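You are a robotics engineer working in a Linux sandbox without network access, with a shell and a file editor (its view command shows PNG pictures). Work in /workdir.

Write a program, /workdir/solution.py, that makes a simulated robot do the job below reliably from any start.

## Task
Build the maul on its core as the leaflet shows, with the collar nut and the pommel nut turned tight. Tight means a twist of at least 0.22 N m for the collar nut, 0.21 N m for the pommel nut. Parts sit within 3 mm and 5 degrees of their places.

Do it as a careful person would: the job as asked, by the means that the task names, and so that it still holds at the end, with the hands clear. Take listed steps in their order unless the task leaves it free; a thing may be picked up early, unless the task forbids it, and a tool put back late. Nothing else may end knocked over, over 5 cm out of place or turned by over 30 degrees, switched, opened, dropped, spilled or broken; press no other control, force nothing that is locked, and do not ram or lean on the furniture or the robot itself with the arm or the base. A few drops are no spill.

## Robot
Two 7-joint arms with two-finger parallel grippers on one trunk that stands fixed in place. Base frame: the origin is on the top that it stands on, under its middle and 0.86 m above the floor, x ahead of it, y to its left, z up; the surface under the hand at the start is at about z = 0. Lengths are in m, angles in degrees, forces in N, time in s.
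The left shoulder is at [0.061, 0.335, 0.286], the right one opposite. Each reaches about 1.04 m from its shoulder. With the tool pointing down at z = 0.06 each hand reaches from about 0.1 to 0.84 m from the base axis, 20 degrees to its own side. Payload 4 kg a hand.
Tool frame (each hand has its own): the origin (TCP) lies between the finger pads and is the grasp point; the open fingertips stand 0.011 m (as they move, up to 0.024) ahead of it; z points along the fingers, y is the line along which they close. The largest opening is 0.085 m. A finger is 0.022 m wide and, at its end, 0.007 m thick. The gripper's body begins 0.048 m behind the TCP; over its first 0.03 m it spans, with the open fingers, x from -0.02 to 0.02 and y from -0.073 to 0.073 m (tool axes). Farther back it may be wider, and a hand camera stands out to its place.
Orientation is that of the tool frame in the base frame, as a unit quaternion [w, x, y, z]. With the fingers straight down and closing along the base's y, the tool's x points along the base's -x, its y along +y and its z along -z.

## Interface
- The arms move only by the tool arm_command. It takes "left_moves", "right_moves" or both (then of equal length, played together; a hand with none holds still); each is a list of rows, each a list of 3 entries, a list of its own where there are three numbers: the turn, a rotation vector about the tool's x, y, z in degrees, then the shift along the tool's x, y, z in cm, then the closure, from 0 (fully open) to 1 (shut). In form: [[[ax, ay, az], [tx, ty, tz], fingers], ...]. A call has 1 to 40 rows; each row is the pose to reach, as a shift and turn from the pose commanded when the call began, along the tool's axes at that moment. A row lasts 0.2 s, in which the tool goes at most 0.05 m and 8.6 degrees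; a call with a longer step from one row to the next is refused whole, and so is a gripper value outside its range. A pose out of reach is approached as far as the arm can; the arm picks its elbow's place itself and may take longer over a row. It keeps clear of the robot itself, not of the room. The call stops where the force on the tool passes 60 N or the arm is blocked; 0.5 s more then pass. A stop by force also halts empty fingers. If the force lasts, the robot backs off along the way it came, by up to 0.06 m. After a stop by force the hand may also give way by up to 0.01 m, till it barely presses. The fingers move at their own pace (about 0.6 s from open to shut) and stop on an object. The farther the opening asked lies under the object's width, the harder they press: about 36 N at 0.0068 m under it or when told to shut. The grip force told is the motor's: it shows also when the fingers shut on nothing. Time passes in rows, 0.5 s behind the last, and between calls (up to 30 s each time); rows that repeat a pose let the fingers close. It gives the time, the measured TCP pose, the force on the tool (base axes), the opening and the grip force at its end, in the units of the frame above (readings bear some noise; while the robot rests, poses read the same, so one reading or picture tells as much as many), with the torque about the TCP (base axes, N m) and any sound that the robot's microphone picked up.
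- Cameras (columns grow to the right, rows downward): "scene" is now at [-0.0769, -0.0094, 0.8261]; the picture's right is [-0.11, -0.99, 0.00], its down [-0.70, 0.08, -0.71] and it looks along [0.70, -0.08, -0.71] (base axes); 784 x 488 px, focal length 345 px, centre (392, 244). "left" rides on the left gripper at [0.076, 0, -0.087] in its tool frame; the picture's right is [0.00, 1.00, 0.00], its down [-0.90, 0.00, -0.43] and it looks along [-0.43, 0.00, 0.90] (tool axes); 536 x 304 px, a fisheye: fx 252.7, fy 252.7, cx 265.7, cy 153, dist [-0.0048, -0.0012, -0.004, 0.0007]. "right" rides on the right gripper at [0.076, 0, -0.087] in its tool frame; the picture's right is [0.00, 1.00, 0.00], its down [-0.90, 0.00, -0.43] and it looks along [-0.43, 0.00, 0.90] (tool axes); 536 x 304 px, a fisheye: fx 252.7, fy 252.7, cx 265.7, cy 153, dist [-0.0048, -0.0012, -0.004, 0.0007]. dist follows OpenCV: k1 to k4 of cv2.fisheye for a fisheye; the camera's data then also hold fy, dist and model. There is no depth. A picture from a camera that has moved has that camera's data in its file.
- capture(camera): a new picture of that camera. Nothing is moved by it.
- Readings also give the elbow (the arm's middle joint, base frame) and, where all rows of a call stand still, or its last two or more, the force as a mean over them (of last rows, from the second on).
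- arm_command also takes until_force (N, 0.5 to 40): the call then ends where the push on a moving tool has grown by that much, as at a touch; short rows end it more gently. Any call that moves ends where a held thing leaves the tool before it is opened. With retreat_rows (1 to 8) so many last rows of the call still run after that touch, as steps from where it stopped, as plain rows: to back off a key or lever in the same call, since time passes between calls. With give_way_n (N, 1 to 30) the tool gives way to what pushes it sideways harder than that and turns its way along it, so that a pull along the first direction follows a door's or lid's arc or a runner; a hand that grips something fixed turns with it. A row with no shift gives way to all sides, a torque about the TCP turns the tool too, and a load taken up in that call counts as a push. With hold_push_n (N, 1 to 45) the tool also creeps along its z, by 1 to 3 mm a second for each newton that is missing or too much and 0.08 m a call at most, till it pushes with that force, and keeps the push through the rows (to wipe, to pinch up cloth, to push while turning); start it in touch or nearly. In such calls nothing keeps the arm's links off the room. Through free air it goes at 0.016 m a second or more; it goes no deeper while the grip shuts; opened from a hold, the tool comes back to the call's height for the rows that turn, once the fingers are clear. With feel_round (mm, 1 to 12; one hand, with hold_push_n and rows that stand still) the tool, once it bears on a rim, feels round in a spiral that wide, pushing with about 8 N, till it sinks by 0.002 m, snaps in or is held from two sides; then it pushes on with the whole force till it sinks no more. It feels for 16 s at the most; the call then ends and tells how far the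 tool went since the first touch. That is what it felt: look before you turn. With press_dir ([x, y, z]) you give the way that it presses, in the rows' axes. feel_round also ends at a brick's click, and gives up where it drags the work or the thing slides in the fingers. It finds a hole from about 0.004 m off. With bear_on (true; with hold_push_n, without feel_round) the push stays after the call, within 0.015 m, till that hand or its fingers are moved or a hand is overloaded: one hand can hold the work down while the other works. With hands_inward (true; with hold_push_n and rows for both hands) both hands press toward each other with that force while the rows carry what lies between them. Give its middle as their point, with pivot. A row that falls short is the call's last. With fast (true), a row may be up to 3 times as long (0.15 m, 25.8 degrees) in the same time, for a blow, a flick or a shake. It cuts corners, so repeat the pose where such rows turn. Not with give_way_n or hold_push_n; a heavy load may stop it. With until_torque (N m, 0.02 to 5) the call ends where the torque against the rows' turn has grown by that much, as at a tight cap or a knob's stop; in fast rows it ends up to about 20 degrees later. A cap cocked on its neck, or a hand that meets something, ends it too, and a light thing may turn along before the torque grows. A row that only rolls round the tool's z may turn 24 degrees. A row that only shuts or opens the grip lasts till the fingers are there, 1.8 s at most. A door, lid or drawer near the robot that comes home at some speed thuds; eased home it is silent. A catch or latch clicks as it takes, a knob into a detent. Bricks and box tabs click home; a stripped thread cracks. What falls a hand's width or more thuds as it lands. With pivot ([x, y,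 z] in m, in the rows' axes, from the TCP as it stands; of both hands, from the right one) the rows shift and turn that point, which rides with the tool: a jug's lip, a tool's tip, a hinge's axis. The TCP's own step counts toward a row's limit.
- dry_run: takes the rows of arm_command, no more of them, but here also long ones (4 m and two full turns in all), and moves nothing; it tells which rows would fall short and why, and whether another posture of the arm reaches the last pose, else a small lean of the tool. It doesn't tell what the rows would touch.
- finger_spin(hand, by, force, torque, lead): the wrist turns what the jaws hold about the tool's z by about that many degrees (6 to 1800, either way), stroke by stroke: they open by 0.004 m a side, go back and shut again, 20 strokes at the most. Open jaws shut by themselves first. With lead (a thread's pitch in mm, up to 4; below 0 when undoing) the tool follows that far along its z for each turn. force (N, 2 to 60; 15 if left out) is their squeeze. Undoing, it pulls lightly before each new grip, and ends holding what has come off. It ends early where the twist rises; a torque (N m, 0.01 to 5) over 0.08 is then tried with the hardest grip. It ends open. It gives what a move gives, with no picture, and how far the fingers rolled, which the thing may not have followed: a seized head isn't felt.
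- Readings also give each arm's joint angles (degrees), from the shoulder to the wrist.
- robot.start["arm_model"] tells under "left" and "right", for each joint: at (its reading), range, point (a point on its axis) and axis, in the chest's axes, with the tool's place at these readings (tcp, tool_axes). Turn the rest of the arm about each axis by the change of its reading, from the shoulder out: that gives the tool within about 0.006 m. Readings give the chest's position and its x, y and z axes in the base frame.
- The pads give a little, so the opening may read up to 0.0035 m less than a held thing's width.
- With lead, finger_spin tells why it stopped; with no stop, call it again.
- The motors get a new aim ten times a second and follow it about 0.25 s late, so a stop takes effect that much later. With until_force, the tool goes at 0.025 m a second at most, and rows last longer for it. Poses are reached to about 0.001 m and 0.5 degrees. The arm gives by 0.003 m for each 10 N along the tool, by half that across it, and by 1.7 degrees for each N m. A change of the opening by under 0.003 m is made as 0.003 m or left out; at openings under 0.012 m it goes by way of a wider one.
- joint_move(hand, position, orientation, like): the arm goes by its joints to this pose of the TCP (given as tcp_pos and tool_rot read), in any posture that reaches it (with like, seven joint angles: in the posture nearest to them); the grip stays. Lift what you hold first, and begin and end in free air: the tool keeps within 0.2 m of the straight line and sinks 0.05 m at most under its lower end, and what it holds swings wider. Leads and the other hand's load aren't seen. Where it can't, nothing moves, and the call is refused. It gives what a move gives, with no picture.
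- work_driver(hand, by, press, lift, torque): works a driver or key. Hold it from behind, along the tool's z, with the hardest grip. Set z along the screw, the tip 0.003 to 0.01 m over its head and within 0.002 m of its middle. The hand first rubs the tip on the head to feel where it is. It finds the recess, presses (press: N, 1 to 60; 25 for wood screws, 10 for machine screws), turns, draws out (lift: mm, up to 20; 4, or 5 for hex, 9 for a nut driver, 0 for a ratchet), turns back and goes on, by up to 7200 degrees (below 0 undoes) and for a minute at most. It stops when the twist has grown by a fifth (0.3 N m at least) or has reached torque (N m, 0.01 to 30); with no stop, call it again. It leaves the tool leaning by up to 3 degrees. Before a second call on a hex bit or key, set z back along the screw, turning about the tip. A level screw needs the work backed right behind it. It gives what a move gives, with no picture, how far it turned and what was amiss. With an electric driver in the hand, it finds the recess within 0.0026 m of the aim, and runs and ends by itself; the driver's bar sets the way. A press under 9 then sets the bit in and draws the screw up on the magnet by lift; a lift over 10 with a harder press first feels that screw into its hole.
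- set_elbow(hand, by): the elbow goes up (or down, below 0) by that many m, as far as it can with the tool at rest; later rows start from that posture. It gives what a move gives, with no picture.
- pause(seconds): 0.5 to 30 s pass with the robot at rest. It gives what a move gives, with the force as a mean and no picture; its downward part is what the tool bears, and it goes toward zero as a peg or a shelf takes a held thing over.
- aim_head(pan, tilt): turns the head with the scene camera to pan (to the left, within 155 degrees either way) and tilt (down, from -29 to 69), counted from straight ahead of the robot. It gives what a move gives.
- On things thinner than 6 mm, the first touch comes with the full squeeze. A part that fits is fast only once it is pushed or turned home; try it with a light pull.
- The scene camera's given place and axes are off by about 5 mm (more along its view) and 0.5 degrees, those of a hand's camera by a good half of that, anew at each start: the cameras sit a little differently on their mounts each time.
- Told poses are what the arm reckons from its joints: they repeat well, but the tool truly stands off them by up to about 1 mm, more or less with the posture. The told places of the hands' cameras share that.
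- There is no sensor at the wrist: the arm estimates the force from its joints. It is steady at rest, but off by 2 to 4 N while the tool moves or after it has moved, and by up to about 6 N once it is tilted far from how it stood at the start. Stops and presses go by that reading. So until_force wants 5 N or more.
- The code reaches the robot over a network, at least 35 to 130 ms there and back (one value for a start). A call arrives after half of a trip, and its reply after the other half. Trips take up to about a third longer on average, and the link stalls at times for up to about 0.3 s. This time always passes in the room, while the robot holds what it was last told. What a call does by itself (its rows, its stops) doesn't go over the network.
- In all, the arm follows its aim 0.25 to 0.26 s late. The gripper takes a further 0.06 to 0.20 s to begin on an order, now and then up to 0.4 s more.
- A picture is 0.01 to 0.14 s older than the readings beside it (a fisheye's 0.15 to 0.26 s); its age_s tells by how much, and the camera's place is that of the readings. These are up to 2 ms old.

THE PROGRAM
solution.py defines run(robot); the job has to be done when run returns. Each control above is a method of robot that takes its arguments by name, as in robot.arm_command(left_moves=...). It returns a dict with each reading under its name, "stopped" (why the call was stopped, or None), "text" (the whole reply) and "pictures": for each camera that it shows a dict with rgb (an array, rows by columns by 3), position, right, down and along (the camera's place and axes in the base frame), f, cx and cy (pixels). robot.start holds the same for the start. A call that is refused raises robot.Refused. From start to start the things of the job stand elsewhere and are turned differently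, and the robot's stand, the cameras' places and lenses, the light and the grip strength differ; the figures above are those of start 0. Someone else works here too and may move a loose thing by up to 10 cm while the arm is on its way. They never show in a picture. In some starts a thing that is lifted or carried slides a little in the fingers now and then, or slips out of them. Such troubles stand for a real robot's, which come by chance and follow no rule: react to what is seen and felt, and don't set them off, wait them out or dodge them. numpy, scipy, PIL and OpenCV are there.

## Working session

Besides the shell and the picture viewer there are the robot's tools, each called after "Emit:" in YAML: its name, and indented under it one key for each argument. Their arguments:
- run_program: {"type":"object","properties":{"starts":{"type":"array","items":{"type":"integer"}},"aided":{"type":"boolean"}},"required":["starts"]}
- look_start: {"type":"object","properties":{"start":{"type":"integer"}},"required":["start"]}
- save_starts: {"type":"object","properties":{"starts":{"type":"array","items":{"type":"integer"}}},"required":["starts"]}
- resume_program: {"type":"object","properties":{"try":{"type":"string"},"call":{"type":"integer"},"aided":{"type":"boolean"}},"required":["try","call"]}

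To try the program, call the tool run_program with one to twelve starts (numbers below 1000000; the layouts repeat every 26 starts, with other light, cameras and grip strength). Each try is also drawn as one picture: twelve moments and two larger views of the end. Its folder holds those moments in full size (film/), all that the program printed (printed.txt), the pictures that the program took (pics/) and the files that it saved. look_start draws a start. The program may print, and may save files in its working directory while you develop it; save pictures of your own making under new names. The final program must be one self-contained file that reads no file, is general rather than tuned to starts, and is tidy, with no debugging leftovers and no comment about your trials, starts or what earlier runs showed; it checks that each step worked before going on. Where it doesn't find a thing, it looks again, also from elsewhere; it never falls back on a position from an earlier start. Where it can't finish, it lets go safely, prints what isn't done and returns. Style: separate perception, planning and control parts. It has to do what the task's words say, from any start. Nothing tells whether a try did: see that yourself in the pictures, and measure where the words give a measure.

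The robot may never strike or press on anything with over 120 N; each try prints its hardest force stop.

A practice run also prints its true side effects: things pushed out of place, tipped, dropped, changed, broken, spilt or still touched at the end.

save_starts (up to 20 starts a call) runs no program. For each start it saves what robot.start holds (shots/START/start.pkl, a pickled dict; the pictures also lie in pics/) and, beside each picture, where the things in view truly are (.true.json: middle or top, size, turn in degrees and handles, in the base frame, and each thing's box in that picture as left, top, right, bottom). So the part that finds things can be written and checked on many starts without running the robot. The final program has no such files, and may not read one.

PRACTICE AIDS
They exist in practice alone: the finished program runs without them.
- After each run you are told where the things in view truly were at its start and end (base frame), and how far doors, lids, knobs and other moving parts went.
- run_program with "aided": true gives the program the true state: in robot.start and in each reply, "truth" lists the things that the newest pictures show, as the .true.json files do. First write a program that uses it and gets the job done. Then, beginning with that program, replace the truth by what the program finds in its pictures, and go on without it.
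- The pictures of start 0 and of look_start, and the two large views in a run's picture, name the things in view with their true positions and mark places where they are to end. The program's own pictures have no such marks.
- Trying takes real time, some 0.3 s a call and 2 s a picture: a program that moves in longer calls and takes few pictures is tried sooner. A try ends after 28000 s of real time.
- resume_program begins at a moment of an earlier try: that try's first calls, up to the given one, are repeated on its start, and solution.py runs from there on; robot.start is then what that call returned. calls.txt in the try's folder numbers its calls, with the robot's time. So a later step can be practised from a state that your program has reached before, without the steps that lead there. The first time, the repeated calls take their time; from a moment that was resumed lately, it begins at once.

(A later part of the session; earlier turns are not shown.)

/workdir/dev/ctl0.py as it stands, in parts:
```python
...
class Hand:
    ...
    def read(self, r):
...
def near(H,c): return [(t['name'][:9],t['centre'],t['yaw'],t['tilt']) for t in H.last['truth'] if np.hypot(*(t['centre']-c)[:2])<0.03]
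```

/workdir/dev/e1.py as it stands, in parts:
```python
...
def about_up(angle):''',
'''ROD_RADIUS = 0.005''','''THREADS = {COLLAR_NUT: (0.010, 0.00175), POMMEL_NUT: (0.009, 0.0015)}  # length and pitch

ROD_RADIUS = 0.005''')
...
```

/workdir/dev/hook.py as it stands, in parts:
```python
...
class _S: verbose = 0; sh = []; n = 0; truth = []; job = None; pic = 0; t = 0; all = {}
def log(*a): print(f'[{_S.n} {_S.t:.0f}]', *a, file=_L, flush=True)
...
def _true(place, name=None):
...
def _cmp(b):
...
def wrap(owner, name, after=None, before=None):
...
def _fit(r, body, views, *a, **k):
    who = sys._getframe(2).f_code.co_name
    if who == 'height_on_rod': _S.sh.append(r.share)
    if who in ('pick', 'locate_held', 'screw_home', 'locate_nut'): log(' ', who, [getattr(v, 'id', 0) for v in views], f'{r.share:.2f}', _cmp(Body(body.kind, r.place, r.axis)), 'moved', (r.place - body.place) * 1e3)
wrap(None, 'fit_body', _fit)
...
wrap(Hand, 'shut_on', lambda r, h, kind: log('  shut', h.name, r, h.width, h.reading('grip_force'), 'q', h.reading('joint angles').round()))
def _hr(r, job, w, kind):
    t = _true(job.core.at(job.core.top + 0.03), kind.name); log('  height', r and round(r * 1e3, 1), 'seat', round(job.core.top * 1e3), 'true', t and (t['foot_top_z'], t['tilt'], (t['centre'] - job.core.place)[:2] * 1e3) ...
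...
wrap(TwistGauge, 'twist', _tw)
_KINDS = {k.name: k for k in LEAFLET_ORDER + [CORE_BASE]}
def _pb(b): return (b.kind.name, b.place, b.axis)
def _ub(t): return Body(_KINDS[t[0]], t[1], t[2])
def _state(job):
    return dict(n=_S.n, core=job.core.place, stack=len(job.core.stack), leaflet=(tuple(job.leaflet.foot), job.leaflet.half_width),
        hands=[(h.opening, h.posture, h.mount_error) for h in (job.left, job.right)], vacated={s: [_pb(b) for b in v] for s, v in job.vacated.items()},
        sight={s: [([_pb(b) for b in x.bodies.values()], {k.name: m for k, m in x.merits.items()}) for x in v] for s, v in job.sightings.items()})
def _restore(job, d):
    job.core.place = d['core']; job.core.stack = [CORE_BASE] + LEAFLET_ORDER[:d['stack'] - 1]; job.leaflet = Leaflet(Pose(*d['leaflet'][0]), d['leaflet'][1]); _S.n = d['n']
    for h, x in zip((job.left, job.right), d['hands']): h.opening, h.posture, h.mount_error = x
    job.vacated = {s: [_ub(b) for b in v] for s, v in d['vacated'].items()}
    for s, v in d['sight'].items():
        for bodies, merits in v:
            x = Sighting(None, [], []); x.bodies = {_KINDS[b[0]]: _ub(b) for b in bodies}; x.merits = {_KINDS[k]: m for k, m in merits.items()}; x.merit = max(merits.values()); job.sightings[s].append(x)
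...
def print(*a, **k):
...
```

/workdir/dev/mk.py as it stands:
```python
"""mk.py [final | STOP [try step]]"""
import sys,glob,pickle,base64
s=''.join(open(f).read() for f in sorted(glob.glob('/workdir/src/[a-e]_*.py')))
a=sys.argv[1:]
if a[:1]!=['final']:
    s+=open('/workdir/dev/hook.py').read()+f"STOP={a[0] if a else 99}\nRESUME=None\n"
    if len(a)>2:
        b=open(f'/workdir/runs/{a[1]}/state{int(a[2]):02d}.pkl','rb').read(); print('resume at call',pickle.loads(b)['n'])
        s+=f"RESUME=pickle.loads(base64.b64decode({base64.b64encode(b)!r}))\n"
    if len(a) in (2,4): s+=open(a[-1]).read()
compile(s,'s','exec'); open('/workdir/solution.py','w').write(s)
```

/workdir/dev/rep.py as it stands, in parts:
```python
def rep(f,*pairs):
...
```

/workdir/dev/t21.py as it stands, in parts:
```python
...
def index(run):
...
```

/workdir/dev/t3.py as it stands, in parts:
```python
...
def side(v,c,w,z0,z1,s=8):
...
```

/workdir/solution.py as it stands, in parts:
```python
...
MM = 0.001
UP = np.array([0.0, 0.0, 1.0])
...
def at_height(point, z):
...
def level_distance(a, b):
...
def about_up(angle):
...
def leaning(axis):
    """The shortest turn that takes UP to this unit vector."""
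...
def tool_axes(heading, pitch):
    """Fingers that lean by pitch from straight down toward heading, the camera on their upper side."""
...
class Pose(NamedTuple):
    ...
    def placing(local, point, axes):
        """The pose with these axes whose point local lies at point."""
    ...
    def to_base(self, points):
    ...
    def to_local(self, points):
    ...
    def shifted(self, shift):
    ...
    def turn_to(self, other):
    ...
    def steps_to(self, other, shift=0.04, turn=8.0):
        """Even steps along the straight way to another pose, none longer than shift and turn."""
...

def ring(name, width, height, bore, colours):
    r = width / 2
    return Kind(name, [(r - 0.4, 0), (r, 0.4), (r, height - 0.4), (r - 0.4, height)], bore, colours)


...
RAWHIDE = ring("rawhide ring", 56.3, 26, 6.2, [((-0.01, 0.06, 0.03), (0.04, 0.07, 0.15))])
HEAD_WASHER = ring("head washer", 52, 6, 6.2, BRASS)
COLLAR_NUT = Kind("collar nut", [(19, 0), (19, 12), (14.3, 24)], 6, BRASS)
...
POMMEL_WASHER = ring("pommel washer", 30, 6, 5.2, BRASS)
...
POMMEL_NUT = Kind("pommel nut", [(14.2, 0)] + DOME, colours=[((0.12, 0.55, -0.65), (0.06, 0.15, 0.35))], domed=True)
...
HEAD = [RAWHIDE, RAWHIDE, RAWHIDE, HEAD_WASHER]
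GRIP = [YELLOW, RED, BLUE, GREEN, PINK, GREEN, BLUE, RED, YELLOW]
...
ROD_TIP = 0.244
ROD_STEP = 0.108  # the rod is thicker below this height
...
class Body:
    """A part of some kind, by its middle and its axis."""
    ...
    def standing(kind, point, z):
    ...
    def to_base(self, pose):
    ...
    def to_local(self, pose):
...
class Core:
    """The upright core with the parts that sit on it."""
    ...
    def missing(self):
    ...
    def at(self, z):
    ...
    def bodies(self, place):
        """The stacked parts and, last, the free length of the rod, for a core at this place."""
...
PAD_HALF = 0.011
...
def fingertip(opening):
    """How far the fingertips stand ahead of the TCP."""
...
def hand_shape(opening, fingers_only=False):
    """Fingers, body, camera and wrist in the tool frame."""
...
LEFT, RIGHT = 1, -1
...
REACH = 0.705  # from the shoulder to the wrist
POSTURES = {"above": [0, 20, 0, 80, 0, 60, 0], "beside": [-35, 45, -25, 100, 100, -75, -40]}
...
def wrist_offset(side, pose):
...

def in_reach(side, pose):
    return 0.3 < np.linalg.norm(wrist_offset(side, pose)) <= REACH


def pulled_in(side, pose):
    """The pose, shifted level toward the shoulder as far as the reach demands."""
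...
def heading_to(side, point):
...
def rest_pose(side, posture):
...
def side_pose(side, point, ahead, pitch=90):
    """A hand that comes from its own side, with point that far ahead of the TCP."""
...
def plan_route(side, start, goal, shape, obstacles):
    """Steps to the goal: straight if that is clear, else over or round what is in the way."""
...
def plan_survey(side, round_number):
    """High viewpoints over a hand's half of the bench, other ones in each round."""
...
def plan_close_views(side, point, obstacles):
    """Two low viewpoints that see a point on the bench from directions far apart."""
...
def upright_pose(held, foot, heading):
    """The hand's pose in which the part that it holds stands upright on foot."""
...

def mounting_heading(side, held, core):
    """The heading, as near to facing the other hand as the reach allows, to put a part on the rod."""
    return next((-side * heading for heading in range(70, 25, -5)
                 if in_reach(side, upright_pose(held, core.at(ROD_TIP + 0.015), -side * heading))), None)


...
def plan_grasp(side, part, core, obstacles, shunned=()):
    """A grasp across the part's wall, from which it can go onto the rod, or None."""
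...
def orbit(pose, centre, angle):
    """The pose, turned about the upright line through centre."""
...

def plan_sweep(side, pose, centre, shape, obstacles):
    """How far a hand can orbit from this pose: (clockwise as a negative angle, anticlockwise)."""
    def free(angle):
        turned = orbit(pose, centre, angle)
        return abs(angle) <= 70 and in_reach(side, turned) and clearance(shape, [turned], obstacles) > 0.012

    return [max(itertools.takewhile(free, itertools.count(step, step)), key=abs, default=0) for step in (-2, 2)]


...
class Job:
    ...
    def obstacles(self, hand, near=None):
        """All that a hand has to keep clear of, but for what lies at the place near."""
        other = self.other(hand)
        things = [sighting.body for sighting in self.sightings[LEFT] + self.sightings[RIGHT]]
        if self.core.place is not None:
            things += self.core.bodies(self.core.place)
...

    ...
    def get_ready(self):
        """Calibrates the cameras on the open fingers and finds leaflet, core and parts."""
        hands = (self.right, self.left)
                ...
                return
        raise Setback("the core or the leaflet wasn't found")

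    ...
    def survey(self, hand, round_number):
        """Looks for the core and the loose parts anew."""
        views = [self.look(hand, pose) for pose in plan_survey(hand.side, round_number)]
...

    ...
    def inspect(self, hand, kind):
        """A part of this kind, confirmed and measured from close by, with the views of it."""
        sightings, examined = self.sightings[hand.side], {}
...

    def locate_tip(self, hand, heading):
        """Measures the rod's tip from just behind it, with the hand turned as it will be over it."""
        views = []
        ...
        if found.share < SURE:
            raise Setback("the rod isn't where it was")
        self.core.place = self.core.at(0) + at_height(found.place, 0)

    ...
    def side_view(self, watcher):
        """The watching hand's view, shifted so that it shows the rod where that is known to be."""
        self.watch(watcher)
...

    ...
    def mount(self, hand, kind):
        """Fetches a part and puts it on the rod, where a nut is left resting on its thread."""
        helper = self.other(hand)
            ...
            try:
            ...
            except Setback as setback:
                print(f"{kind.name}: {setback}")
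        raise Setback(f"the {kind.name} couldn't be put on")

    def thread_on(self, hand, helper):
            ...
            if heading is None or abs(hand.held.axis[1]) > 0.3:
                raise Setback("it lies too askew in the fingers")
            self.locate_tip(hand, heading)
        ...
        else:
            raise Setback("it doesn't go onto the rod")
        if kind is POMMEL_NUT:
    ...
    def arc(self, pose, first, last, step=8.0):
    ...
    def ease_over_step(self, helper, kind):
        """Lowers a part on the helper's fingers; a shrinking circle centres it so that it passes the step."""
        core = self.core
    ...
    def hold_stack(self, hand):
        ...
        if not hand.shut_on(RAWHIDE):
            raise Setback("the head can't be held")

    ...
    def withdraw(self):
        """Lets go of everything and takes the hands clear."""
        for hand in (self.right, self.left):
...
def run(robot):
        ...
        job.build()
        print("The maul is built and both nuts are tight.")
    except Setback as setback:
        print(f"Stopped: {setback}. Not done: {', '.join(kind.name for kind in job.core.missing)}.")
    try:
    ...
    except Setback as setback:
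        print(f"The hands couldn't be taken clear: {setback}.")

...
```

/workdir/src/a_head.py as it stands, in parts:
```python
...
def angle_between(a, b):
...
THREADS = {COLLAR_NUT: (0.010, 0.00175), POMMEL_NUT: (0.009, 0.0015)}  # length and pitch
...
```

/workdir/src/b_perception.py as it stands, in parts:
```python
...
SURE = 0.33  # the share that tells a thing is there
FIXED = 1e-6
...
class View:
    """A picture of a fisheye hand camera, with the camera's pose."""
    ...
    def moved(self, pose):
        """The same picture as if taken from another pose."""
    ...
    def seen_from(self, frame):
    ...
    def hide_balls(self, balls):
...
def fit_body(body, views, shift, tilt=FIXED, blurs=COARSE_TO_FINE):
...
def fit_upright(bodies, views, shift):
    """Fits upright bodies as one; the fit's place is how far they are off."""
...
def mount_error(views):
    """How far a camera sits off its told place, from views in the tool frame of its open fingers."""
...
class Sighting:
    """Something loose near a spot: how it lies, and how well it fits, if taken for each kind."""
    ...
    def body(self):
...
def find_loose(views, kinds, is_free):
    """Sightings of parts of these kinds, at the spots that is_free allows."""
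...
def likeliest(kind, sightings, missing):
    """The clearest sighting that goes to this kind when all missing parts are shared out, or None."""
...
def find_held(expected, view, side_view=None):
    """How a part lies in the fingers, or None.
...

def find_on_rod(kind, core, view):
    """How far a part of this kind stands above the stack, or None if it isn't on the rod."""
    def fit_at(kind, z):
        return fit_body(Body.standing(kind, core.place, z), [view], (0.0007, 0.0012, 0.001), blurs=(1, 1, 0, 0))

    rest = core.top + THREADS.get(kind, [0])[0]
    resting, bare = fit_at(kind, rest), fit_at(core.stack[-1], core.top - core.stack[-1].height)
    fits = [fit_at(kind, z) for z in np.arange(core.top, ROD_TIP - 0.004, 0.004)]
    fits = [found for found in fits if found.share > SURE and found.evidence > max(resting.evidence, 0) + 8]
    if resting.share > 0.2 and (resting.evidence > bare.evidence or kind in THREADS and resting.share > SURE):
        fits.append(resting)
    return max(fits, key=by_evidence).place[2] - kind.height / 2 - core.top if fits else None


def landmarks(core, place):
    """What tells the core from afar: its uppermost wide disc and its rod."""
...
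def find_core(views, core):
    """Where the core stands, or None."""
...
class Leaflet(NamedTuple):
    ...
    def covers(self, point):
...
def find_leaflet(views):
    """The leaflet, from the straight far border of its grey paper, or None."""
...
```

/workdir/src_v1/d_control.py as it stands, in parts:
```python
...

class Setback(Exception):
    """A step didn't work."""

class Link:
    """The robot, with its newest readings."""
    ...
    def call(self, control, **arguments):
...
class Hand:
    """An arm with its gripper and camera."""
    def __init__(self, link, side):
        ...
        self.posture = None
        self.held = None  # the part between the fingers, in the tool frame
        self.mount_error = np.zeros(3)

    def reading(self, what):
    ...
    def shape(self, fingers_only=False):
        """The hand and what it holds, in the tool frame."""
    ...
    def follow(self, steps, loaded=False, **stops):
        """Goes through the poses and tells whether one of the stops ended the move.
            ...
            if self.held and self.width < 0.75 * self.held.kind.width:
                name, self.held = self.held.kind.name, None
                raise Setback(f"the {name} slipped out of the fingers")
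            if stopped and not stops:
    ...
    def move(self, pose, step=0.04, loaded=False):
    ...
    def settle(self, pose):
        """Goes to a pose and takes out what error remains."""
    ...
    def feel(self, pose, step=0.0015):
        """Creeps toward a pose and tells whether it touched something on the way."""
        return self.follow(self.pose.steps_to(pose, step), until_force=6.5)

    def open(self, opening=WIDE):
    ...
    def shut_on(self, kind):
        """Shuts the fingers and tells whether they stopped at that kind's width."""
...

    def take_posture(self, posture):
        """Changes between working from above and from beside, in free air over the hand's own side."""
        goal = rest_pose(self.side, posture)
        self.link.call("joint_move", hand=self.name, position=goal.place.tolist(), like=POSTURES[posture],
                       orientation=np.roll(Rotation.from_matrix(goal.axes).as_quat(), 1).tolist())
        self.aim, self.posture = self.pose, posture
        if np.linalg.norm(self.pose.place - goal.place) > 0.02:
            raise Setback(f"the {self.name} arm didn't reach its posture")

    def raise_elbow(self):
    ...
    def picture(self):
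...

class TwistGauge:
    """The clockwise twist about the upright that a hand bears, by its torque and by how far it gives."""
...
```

```bash
cd /workdir/dev; cat > e2.py <<'E'
from rep import rep
import re
s=open('../src/b_perception.py').read()
a=s.index('def find_on_rod'); b=s.index('def landmarks')
s=s[:a]+'''def find_on_rod(kind, core, view):
    """How far a part of this kind stands above the stack, or None if it isn't on the rod."""
    def fit_at(gap):
        return fit_body(Body.standing(kind, core.place, core.top + gap), [view], (0.0007, 0.0012, 0.001),
                        blurs=(1, 1, 0, 0))

    fits = [found for found in map(fit_at, np.arange(0, ROD_TIP - core.top - 0.004, 0.004))
            if found.share > SURE and found.evidence > 9]
    fits.append(fit_at(THREADS[kind].length if kind in THREADS else 0))
    found = max(fits, key=by_evidence)
    needed = 0.44 if kind is HEAD_WASHER else 0.22  # the ring under that washer matches much of its outline
    return found.place[2] - kind.height / 2 - core.top if found.share > needed else None


'''+s[b:]
open('../src/b_perception.py','w').write(s)
rep('a','''THREADS = {COLLAR_NUT: (0.010, 0.00175), POMMEL_NUT: (0.009, 0.0015)}  # length and pitch
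''','''THREADS = {COLLAR_NUT: Thread(0.010, 0.00175), POMMEL_NUT: Thread(0.009, 0.0015)}
''','''def ring(name''','''class Thread(NamedTuple):
    length: float  # from where a nut comes to rest on it down to the nut's seat
    pitch: float


def ring(name''')
rep('c','''def in_reach(side, pose):
    return 0.3 < np.linalg.norm(wrist_offset(side, pose)) <= REACH''','''def in_reach(side, pose, stretch=0.0):
    return 0.3 < np.linalg.norm(wrist_offset(side, pose)) <= REACH + stretch''',
'''def mounting_heading(side, held, core):''','''def mounting_heading(side, held, core, stretch=0.0):''',
'''core.at(ROD_TIP + 0.015), -side * heading))), None)''','''core.at(ROD_TIP + 0.015), -side * heading), stretch)), None)''',
'''def plan_sweep(''','''def arc(pose, centre, first, last):
    """Steps of an orbit from one angle to another."""
    return [orbit(pose, centre, angle) for angle in np.linspace(first, last, math.ceil(abs(last - first) / 8) + 1)]


def helix(pose, radii, heights, turns=5):
    """Steps round the upright through a pose; radii and heights each give the first and the last."""
    return [pose.shifted(about_up(60 * n) @ [radius, 0, z])
            for n, (radius, z) in enumerate(np.linspace(*zip(radii, heights), 6 * turns))]


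def plan_sweep(''')
s=open('../src/d_control.py').read()
s=s[:s.index('class TwistGauge')]
open('../src/d_control.py','w').write(s)
rep('d','''    def take_posture(self, posture):
        """Changes between working from above and from beside, in free air over the hand's own side."""
        goal = rest_pose(self.side, posture)
        self.link.call("joint_move", hand=self.name, position=goal.place.tolist(), like=POSTURES[posture],
                       orientation=np.roll(Rotation.from_matrix(goal.axes).as_quat(), 1).tolist())
        self.aim, self.posture = self.pose, posture
        if np.linalg.norm(self.pose.place - goal.place) > 0.02:
            raise Setback(f"the {self.name} arm didn't reach its posture")
''','''    def twist_since(self, unloaded):
        """The clockwise twist about the upright that the hand bears, by how far it has given way."""
        return -(unloaded.axes @ unloaded.turn_to(self.pose))[2] / GIVE

    def swing_to(self, posture, shift):
        """Goes by the joints to near a posture's rest pose, and tells whether it got there."""
        goal = rest_pose(self.side, posture).shifted(shift)
        try:
            self.link.call("joint_move", hand=self.name, position=goal.place.tolist(), like=POSTURES[posture],
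                           orientation=np.roll(Rotation.from_matrix(goal.axes).as_quat(), 1).tolist())
        except Setback:
            return False
        self.aim = self.pose
        return np.linalg.norm(self.pose.place - goal.place) < 0.02

    def take_posture(self, posture):
        """Changes between working from above and from beside, in free air over the hand's own side."""
        for shift in ([0, 0, 0], [0, 0, 0], [0, 0, 0.06], [0, 0.06 * self.side, 0.06], [-0.05, 0, 0.12]):
            if self.swing_to(posture, shift):
                self.posture = posture
                return
            self.swing_to(self.posture or "beside", shift)
        raise Setback(f"the {self.name} arm can't change its posture")
''','''class Setback(Exception):''','''GIVE = 1.7  # degrees for each N m
TOUCH = 6.5  # N


class Setback(Exception):''','''until_force=6.5)
''','''until_force=TOUCH)

    def wriggle_down(self, pose, radii, depth):
        """Circles down through a pose, so that a bore finds the rod, and creeps on to a touch or to that depth."""
        steps = helix(pose, radii, (0.001, -0.0025))
        steps += [pose.shifted(-UP * down) for down in np.linspace(0.003, depth, 10)]
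        return self.follow(steps, until_force=TOUCH)
''')
E
python3 e2.py; cat > ../src/e_job.py <<'E'
# ======================================================================================
# The job
# ======================================================================================

TRIES = 8
TIGHT, AIMED_TWIST = 0.37, 0.5  # N m; well above the twists asked for, as the gauge is coarse
FORK = 0.021  # the opening with which the fingers straddle the rod
PROBES = MM * np.array([(0, 0, 0), (0, 0, 0), (0, 2, 0), (0, -2, 0), (2, 0, 0), (-2, 0, 0)])


class OutOfReach(Setback):
    """A hand can't find or can't take a part."""


class CoreMoved(Setback):
    """The core isn't where it was."""


class Job:
    def __init__(self, robot):
        link = Link(robot)
        self.left, self.right = Hand(link, LEFT), Hand(link, RIGHT)
        self.core = Core()
        self.leaflet = None
        self.sightings = {LEFT: [], RIGHT: []}  # as each hand's camera saw them
        self.taken = None  # how the part lay that was picked up last
        self.grasps = []  # those tried on the present part

    def other(self, hand):
        return self.right if hand is self.left else self.left

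    def build(self):
        self.get_ready()
        for kind in HEAD + [COLLAR_NUT]:
            self.mount(self.right, kind)
        self.screw_home(self.left, COLLAR_NUT)
        for kind in GRIP:
            self.mount(self.left, kind)
        for kind in (POMMEL_WASHER, POMMEL_NUT):
            self.mount(self.right, kind)
        self.screw_home(self.right, POMMEL_NUT)

    # ---- Getting about

    def obstacles(self, hand, near=None):
        """All that a hand has to keep clear of, but for what lies at the place near."""
        other = self.other(hand)
        things = [sighting.body for sighting in self.sightings[LEFT] + self.sightings[RIGHT]]
        if self.core.place is not None:
            things += self.core.bodies(self.core.place)
        things = [body for body in things if near is None or level_distance(body.place, near) > 0.015]
        return things + [other.shape().to_base(other.pose)] + ([self.leaflet] if self.leaflet else [])

    def travel(self, hand, goal):
        hand.follow(plan_route(hand.side, hand.pose, goal, hand.shape(), self.obstacles(hand)))

    def park(self, hand):
        self.travel(hand, rest_pose(hand.side, hand.posture))

    def work_from(self, hand, posture):
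        if hand.posture != posture:
            self.park(hand)
            hand.take_posture(posture)

    def watch(self, hand, low=False):
        """Brings a hand to where its camera sees the core from the side: all of it, or the head from close by."""
        self.work_from(hand, "beside")
        z, away, pitch = (0.115, 0.06, 82) if low else (0.195, 0.085, 90)
        goal = side_pose(hand.side, self.core.at(z), away, pitch)
        if np.linalg.norm(hand.pose.place - goal.place) > 0.008:
            self.travel(hand, goal)
            hand.raise_elbow()

    def fork_pose(self, hand, z):
        return side_pose(hand.side, self.core.at(z), 0.015)

    @staticmethod
    def back_off(hand, way=0.065):
        hand.move(hand.pose.shifted(-way * hand.pose.axes[:, 2]))

    # ---- Looking

    def view_of(self, hand, picture, pose):
        view, other = View(picture, pose.axes @ hand.mount_error), self.other(hand)
        view.hide_balls(hand_shape(hand.width, fingers_only=True).to_base(pose))
        if other.posture == "beside":
            view.hide_balls(other.shape().to_base(other.pose))
        return view

    def look(self, hand, pose=None):
        if pose:
            self.travel(hand, pose)
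        return self.view_of(hand, hand.picture(), hand.pose)

    def get_ready(self):
        """Calibrates the cameras on the open fingers and finds leaflet, core and parts."""
        hands = (self.right, self.left)
        for hand in hands:
            hand.move(hand.pose.shifted(UP * max(0.36 - hand.pose.place[2], 0)))
            hand.take_posture("above")
        for round_number in range(3):
            views = {}
            for hand in hands:
                shots = []
                for pose in plan_survey(hand.side, round_number):
                    hand.move(pose)
                    shots.append((hand.picture(), hand.pose))
                hand.move(rest_pose(hand.side, "above"))
                hand.mount_error = mount_error([View(picture).seen_from(pose) for picture, pose in shots])
                views[hand] = [self.view_of(hand, *shot) for shot in shots]
            self.leaflet = find_leaflet(views[self.left] + views[self.right])
            self.core.place = find_core(views[self.left] + views[self.right], self.core)
            if self.leaflet and self.core.place is not None:
                for hand in hands:
                    self.note_parts(hand, views[hand])
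                return
        raise Setback("the core or the leaflet wasn't found")

    def note_parts(self, hand, views):
        def is_free(spot):
            return not self.leaflet.covers(spot) and level_distance(spot, self.core.place) > 0.035

        self.sightings[hand.side] = find_loose(views, self.core.missing, is_free)

    def survey(self, hand, round_number):
        """Looks for the core and the loose parts anew."""
        self.park(self.other(hand))
        self.work_from(hand, "above")
        views = [self.look(hand, pose) for pose in plan_survey(hand.side, round_number)]
        place = find_core(views, self.core)
        if place is not None:
            self.core.place = place
        if not hand.held:
            self.note_parts(hand, views)

    def forget(self, place):
        for sightings in self.sightings.values():
            sightings[:] = [sighting for sighting in sightings if level_distance(sighting.body.place, place) > 0.015]

    def inspect(self, hand, kind):
        """A part of this kind, confirmed and measured from close by, with the views of it."""
        sightings, examined = self.sightings[hand.side], {}
        for _ in range(4):
            sighting = likeliest(kind, sightings, self.core.missing)
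            if sighting is None:
                break
            if sighting in examined:
                return sighting.bodies[kind], examined[sighting]
            spot = sighting.bodies[kind].place
            poses = plan_close_views(hand.side, spot, self.obstacles(hand))
            poses.sort(key=lambda pose: level_distance(pose.place, hand.pose.place))
            views = [self.look(hand, pose) for pose in poses]
            self.forget(spot)
            close = Sighting(spot, self.core.missing, views)
            if close.merit < SURE:
                break
            sightings.append(close)
            examined[close] = views
            if close.merits.get(kind) == close.merit:
                return close.body, views
        raise OutOfReach("none is where one was expected")

    def locate_tip(self, hand, heading):
        """Measures the rod's tip from just behind it, with the hand turned as it will be over it."""
        views = []
        for across in (0.02, -0.02):
            aside = about_up(heading) @ [-hand.held.kind.radius - 0.016, across * hand.side, 0]
            views.append(self.look(hand, upright_pose(hand.held, self.core.at(ROD_TIP + 0.015) + aside, heading)))
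        found = fit_upright(self.core.bodies(self.core.place)[-1:], views, (0.003, 0.003, 0.0007))
        if found.share < SURE:
            raise CoreMoved("the rod isn't where it was")
        self.core.place = self.core.at(0) + at_height(found.place, 0)

    def locate_held(self, hand, side_view=None):
        part = find_held(hand.held.to_base(hand.pose), self.look(hand), side_view)
        if part is None:
            raise Setback("it can't be made out in the fingers")
        hand.held = part.to_local(hand.pose)

    def side_view(self, watcher, low=False):
        """The watching hand's view, shifted so that it shows the rod where that is known to be."""
        self.watch(watcher, low)
        view = self.look(watcher)
        upper = self.core.bodies(self.core.place)[-2 if self.core.top > 0.19 else -1:]
        found = fit_upright(upper, [view], (0.003, FIXED, FIXED if low else 0.0007))
        return view.moved(view.pose.shifted(-found.place))

    def gap_under(self, watcher, kind):
        """How far the newest part stands above the stack, or None if it isn't on the rod."""
        for low in (self.core.top < ROD_STEP, False):
            gap = find_on_rod(kind, self.core, self.side_view(watcher, low))
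            if gap is not None:
                return gap
        return None

    # ---- Picking up and putting back

    def pick(self, hand, kind):
        hand.open()
        part, views = self.inspect(hand, kind)
        for refined in (False, True):
            grasp = plan_grasp(hand.side, part, self.core, self.obstacles(hand, part.place), self.grasps)
            if grasp is None:
                raise OutOfReach(f"the {hand.name} hand can't get at it")
            self.travel(hand, grasp.pose.shifted(part.axis * (kind.height + (0.006 if refined else 0.025))))
            if not refined:
                view = self.look(hand)
                if fit_body(part, [view], 0.0015, 3).share < SURE:
                    raise Setback("it has been moved")
                found = fit_body(part, views + [view], 0.001, 5)
                part = Body(kind, found.place, found.axis if angle_between(found.axis, UP) > 5 else UP)
                hand.opening = grasp.opening
        hand.open(grasp.opening)
        self.grasps.append(grasp.pose)
        beyond = 0.002 if kind.wall < 0.008 else 0.0
        if hand.feel(grasp.pose.shifted(-part.axis * beyond)):
            rise = fingertip(kind.width) - fingertip(grasp.opening) + 0.0005
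            hand.move(hand.pose.shifted(UP * rise))
        gripped = hand.shut_on(kind)
        if gripped:
            hand.held, self.taken = part.to_local(hand.pose), part
            hand.held.place[1] = 0
            self.forget(part.place)
        else:
            hand.open(grasp.opening)
        hand.move(pulled_in(hand.side, hand.pose.shifted(UP * 0.06)), step=0.015)
        if not gripped:
            raise Setback("the fingers missed it")
        self.locate_held(hand)

    def put_back(self, hand):
        """Sets the held part down as it lay."""
        held, part, axes = hand.held, self.taken, self.grasps[-1].axes
        pose = Pose.placing(held.place, part.place, leaning(part.axis) @ leaning(axes @ held.axis).T @ axes)
        above = pulled_in(hand.side, pose.shifted(UP * 0.05))
        self.travel(hand, above)
        hand.feel(pose.shifted(-UP * 0.004), step=0.002)
        hand.open(held.kind.width + 0.014)
        hand.move(above)

    # ---- Putting parts on the rod

    def mount(self, hand, kind):
        """Fetches a part and puts it on the rod, where a nut is left resting on its thread."""
        self.grasps, misses = [], 0
        self.work_from(hand, "above")
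        self.watch(self.other(hand))
        for attempt in range(TRIES):
            try:
                if attempt:
                    self.survey(hand, attempt - 1)
                if not hand.held:
                    self.pick(hand, kind)
                self.thread_on(hand, self.other(hand))
            except Setback as setback:
                print(f"{kind.name}: {setback}")
                if hand.held and not isinstance(setback, CoreMoved):
                    self.put_back(hand)
                if not hand.held:
                    hand.open()
                misses += isinstance(setback, OutOfReach)
                if misses == 3:
                    hand, misses = self.other(hand), 1
                continue
            if self.bring_down(self.other(hand), kind):
                return
            print(f"{kind.name}: it isn't on the rod")
        raise Setback(f"the {kind.name} couldn't be put on")

    def line_up(self, hand, helper):
        """Measures rod and held part, and gives the pose in which that part stands on the rod's tip."""
        heading = mounting_heading(hand.side, hand.held, self.core, stretch=0.008)
        if heading is None or abs(hand.held.axis[1]) > 0.3:
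            raise Setback("it lies too askew in the fingers")
        self.locate_tip(hand, heading)
        hand.move(upright_pose(hand.held, self.core.at(ROD_TIP + 0.012), heading))
        self.locate_held(hand, self.side_view(helper))
        return upright_pose(hand.held, self.core.at(ROD_TIP), heading)

    def thread_on(self, hand, helper):
        """Feels the held part onto the rod and lets go; the helper's fingers catch the parts of the head."""
        kind, core = hand.held.kind, self.core
        for probe in PROBES:
            tip = self.line_up(hand, helper).shifted(probe)
            hand.settle(tip.shifted(UP * 0.003))
            if self.enter(hand, tip):
                break
            hand.move(tip.shifted(UP * 0.015))
        else:
            raise Setback("it doesn't go onto the rod")
        if core.top < ROD_STEP and hand.held:
            helper.opening = FORK
            helper.move(self.fork_pose(helper, 0.19), step=0.02)
        hand.open(kind.width + 0.012)
        hand.move(tip.shifted(UP * (kind.height + 0.005 if kind is POMMEL_NUT else 0.015)))
        self.back_off(hand)
        if helper.opening == FORK:
            self.ease_over_step(helper, kind)

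    def enter(self, hand, tip):
        """Tells whether the held part went over the rod's tip, or slipped out there; a cap nut is turned on."""
        kind, core = hand.held.kind, self.core
        try:
            hand.wriggle_down(tip, (0.0009, 0.0009), 0.013)
            if tip.place[2] - hand.pose.place[2] < (0.0018 if kind is POMMEL_NUT else 0.009):
                return False
            if kind is POMMEL_NUT:
                sweep, _ = plan_sweep(hand.side, hand.pose, core.place, hand.shape(), self.obstacles(hand, core.place))
                hand.follow(arc(tip.shifted(-UP * 0.005), core.place, 0, sweep), until_torque=0.3)
            else:
                depth = 0.03 if core.top < ROD_STEP else min(0.05, ROD_TIP - core.top - 0.003)
                hand.feel(tip.shifted(-UP * depth), step=0.004)
        except Slip:
            print(f"{kind.name}: it slipped out over the rod")
        return True

    def ease_over_step(self, helper, kind):
        """Lowers a part on the helper's fingers; a shrinking circle centres it so that it passes the step."""
        above, below, lowest = (self.fork_pose(helper, max(ROD_STEP - down, self.core.top + PAD_HALF + spare))
                                for down, spare in ((0.007, 0.003), (0.016, 0.002), (0.021, 0.001)))
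        helper.move(above, step=0.015)
        helper.follow(helix(above, (0.0035, 0), (0, 0)) + above.steps_to(below, 0.003))
        helper.opening = kind.width + 0.016
        helper.follow([lowest] * 4, loaded=True)
        self.leave_rod(helper)

    def leave_rod(self, helper):
        self.back_off(helper, 0.045)
        helper.open()

    def bring_down(self, helper, kind):
        """Sees to it that a part on the rod lies on the stack, or a nut on its thread; tells whether one is there."""
        core = self.core
        for _ in range(4):
            gap = self.gap_under(helper, kind)
            if gap is None:
                return False
            if kind in THREADS and gap < THREADS[kind].length + 0.007:
                return True
            if gap < 0.006:
                core.stack.append(kind)
                return True
            print(f"{kind.name}: it hangs on the rod")
            self.rub_down(helper, core.top + gap + kind.height, core.top + kind.height)
        raise Setback(f"the {kind.name} doesn't slide down")

    def rub_down(self, helper, top, seated_top):
        """Rubs a hanging part from above till it comes free, and pushes it on past the thread."""
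        touch = self.fork_pose(helper, top + PAD_HALF)
        above = touch.shifted(UP * 0.008)
        helper.opening = FORK
        helper.move(above.shifted(-0.05 * above.axes[:, 2]))
        helper.settle(above)
        lowest = self.fork_pose(helper, max(seated_top, ROD_STEP - 0.012) + PAD_HALF)
        if helper.feel(lowest):
            helper.wriggle_down(helper.pose, (0.002, 0), 0.005)
            helper.feel(lowest)
        helper.move(helper.pose.shifted(UP * 0.005))
        self.leave_rod(helper)

    # ---- Screwing

    def screw_home(self, hand, kind):
        """Turns a nut down and tight while the other hand holds the head, and checks that it is on its seat."""
        holder = self.other(hand)
        self.work_from(hand, "beside" if kind is COLLAR_NUT else "above")
        gap, tight = THREADS[kind].length, False
        for attempt in range(4):
            try:
                self.hold_head(holder)
                pose = self.reach_nut(hand, kind, gap)
                if attempt:
                    self.reseat(hand, kind, pose, cocked=tight)
                tight = self.run_down(hand, holder, kind, pose, 360 * gap / THREADS[kind].pitch + 900)
            except Setback as setback:
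                print(f"{kind.name}: {setback}")
                tight = False
            for one, held in ((hand, kind), (holder, RAWHIDE)):
                one.open(held.width + 0.02)
                self.back_off(one)
                one.open()
            gap = self.gap_under(holder, kind)
            if gap is None:
                raise Setback(f"the {kind.name} isn't on the rod")
            if tight and gap < 0.004:
                self.core.stack.append(kind)
                return
            print(f"{kind.name}: it isn't home yet")
        raise Setback(f"the {kind.name} doesn't get tight on its seat")

    def hold_head(self, hand):
        self.watch(hand)
        hand.open()
        hold = side_pose(hand.side, self.core.at(0.065), 0.004, pitch=70)
        hand.move(hold.shifted(-0.06 * hold.axes[:, 2]))
        hand.settle(hold)
        if not hand.shut_on(RAWHIDE):
            raise Setback("the head can't be held")

    def reach_nut(self, hand, kind, gap):
        """Measures the nut and puts the open fingers round it; gives that pose."""
        core = self.core
        if kind is COLLAR_NUT:
            local, height, axes = [0, 0, 0.015], core.top + 0.017, tool_axes(-75 * hand.side, 60)
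        else:
            local, height, axes = [-0.003, 0, 0.019], core.top + 0.011, tool_axes(heading_to(hand.side, core.place), 30)
        hand.open(kind.width + 0.009)
        pose = Pose.placing(local, core.at(height), axes)
        views = [self.look(hand, pose.shifted(axes @ [0, across, -0.04])) for across in (-0.025, 0.025)]
        found = fit_body(Body.standing(kind, core.place, core.top + gap), views, (0.001, 0.001, 0.002))
        if found.share > SURE:
            core.place = at_height(found.place, 0)
        pose = Pose.placing(local, core.at(height), axes)
        hand.move(pose.shifted(-0.035 * axes[:, 2]))
        hand.settle(pose)
        return pose

    def reseat(self, hand, kind, pose, cocked):
        """Turns a cocked nut back, and wriggles the nut down onto its thread."""
        sweep = plan_sweep(hand.side, pose, self.core.place, hand.shape(), self.obstacles(hand, self.core.place))
        for _ in range(4 * cocked):
            self.regrip(hand, kind, pose, sweep[0])
            hand.follow(arc(pose, self.core.place, *sweep), loaded=True)
        self.regrip(hand, kind, pose, 0)
        hand.wriggle_down(pose, (0.0015, 0), 0.005)
        hand.open(kind.width + 0.009)

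    def regrip(self, hand, kind, pose, angle):
        """Swings the open fingers round the nut to this angle from the pose and shuts them."""
        hand.follow(arc(pose, self.core.place, hand.angle_from(pose), angle), loaded=True)
        hand.raise_elbow()
        if np.linalg.norm(hand.pose.place - hand.aim.place) > 0.0008:
            hand.move(hand.aim)
        if not hand.shut_on(kind):
            raise Setback("the fingers missed it")

    def run_down(self, hand, holder, kind, pose, most):
        """Turns the nut stroke by stroke, by so many degrees at most; tells whether it got tight."""
        centre = self.core.place
        last, first = plan_sweep(hand.side, pose, centre, hand.shape(), self.obstacles(hand, centre))
        if first - last < 20:
            raise Setback("there is no room to turn it")
        for _ in range(math.ceil(most / (first - last))):
            unloaded = holder.pose
            self.regrip(hand, kind, pose, first)
            while hand.follow(arc(pose.shifted(-UP * 0.0015), centre, hand.angle_from(pose), last),
                              loaded=True, until_torque=0.35):
                for _ in range(3):
                    if holder.twist_since(unloaded) < AIMED_TWIST:
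                        hand.move(orbit(hand.aim, centre, -2), loaded=True)
                if holder.twist_since(unloaded) > TIGHT or hand.angle_from(pose) < last + 4:
                    break
            twist = holder.twist_since(unloaded)
            hand.open(kind.width + 0.009)
            if twist > TIGHT:
                return True
        return False

    def withdraw(self):
        """Lets go of everything and takes the hands clear."""
        for hand in (self.right, self.left):
            if hand.held:
                self.put_back(hand)
            if hand.posture:
                self.park(hand)


def run(robot):
    job = Job(robot)
    try:
        job.build()
        print("The maul is built and both nuts are tight.")
    except Setback as setback:
        print(f"Stopped: {setback}. Not done: {', '.join(kind.name for kind in job.core.missing)}.")
    try:
        job.withdraw()
    except Setback as setback:
        print(f"The hands couldn't be taken clear: {setback}.")
E
python3 - <<'E'
from rep import rep
rep('d','''class Link:''','''class Slip(Setback):
    """A held part has left the fingers."""


class Link:''','''                name, self.held = self.held.kind.name, None
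                raise Setback(f"the {name} slipped out of the fingers")''','''                self.held = None
                raise Slip("it slipped out of the fingers")''',
'''    def twist_since(self, unloaded):
        """The clockwise twist about the upright that the hand bears, by how far it has given way."""
        return -(unloaded.axes @ unloaded.turn_to(self.pose))[2] / GIVE''','''    def angle_from(self, pose):
        """How far the hand is turned about the upright from a pose, anticlockwise."""
        return (pose.axes @ pose.turn_to(self.pose))[2]

    def twist_since(self, unloaded):
        """The clockwise twist that the hand bears, by how far it has given way."""
        return -self.angle_from(unloaded) / GIVE''')
s=open('hook.py').read()
a=s.index('def _hr('); b=s.index('_KINDS = ')
s=s[:a]+'''def _hr(r, kind, core, w):
    t = _true(core.at(core.top + 0.03), kind.name); log('  gap', r and round(r * 1e3, 1), 'true', t and f"{(t['foot_top_z'][0] - core.top) * 1e3:.0f} tilt {t['tilt']} {(t['centre'] - core.place)[:2] * 1e3}", 'view', w.id, 'shares', np.array([_S.sh[-1], max(_S.sh[:-1], default=0)])); _S.sh=[]
wrap(None, 'find_on_rod', _hr)
def _fh(r, e, v, s=None): log('  locate_held', [x.id for x in (s, v) if x], np.array(_S.sh), r and _cmp(r), 'moved', r and (r.place - e.place) * 1e3, r and round(angle_between(r.axis, e.axis))); _S.sh = []
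wrap(None, 'find_held', _fh)
def _rel(name):
    j = _S.job; n = _true(j.core.at(.2), name); c = _true(j.core.at(.2), 'maul core')
    return n and c and f"rel {(n['yaw'] - c['yaw']) % 360} core {c['yaw']} {c['tilt']} z {n['foot_top_z'][0]} {n['tilt']}"
def _tw(r, h, u):
    j = _S.job; o = j.other(h)
    if _S.tw != _S.n: log(f"  twist {r:.2f} T {-h.reading('ft_torque')[2]:.2f} turner T {o.reading('ft_torque')[2]:.2f} give {o.angle_from(o.aim):.2f} w {o.width}", _rel(j.core.missing[0].name))
    _S.tw = _S.n
_S.tw = 0
wrap(Hand, 'twist_since', _tw)
wrap(Job, 'run_down', lambda r, j, h, o, k, *a: log('  run_down', r, _rel(k.name)))
wrap(Job, 'withdraw', None, lambda j: j.core.place is not None and log('  FINAL collar', _rel('collar nut'), 'pommel', _rel('pommel nut')))
wrap(Hand, 'wriggle_down', lambda r, h, pose, *a: log('  wriggle', h.name, r, 'off', (h.pose.place - pose.place) * 1e3, 'F', h.reading('force'), h.held and _cmp(h.held.to_base(h.pose))))
wrap(Hand, 'swing_to', lambda r, h, *a: r or log('  PRINT swing refused', h.name, a, h.reading('joint angles')))
'''+s[b:]
s=s.replace("if who == 'height_on_rod':","if who in ('fit_at', 'find_held') or who == '<genexpr>':").replace("('pick', 'locate_held', 'screw_home', 'locate_nut')","('pick', 'reach_nut')")
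s=s.replace(" vacated={s: [_pb(b) for b in v] for s, v in job.vacated.items()},","").replace("    job.vacated = {s: [_ub(b) for b in v] for s, v in d['vacated'].items()}\n","")
open('hook.py','w').write(s)
E
grep -A3 "STEP 18" ../runs/015_start8/log.txt >/dev/null; for s in 4 8; do awk '/STEP 18 /,/STEP 19 /' ../runs/015_start$s/log.txt | grep "feel" | tail -1 | cut -c1-150; done; python3 mk.py; python3 -m pyflakes ../solution.py 2>&1 | head
```

```text
[855 1230]   feel right True off [ 0.36 -0.13  7.16] F [ 1.3  0.9 -0.9] pommel nut [662.43  57.78 254.15] tilt 0.4
[929 1232]   feel right True off [-0.22 -0.18  5.5 ] F [ 1.8 -1.   2.6] pommel nut [ 678.35 -108.18  252.5 ] tilt 0.2
python3.13: No module named pyflakes
```

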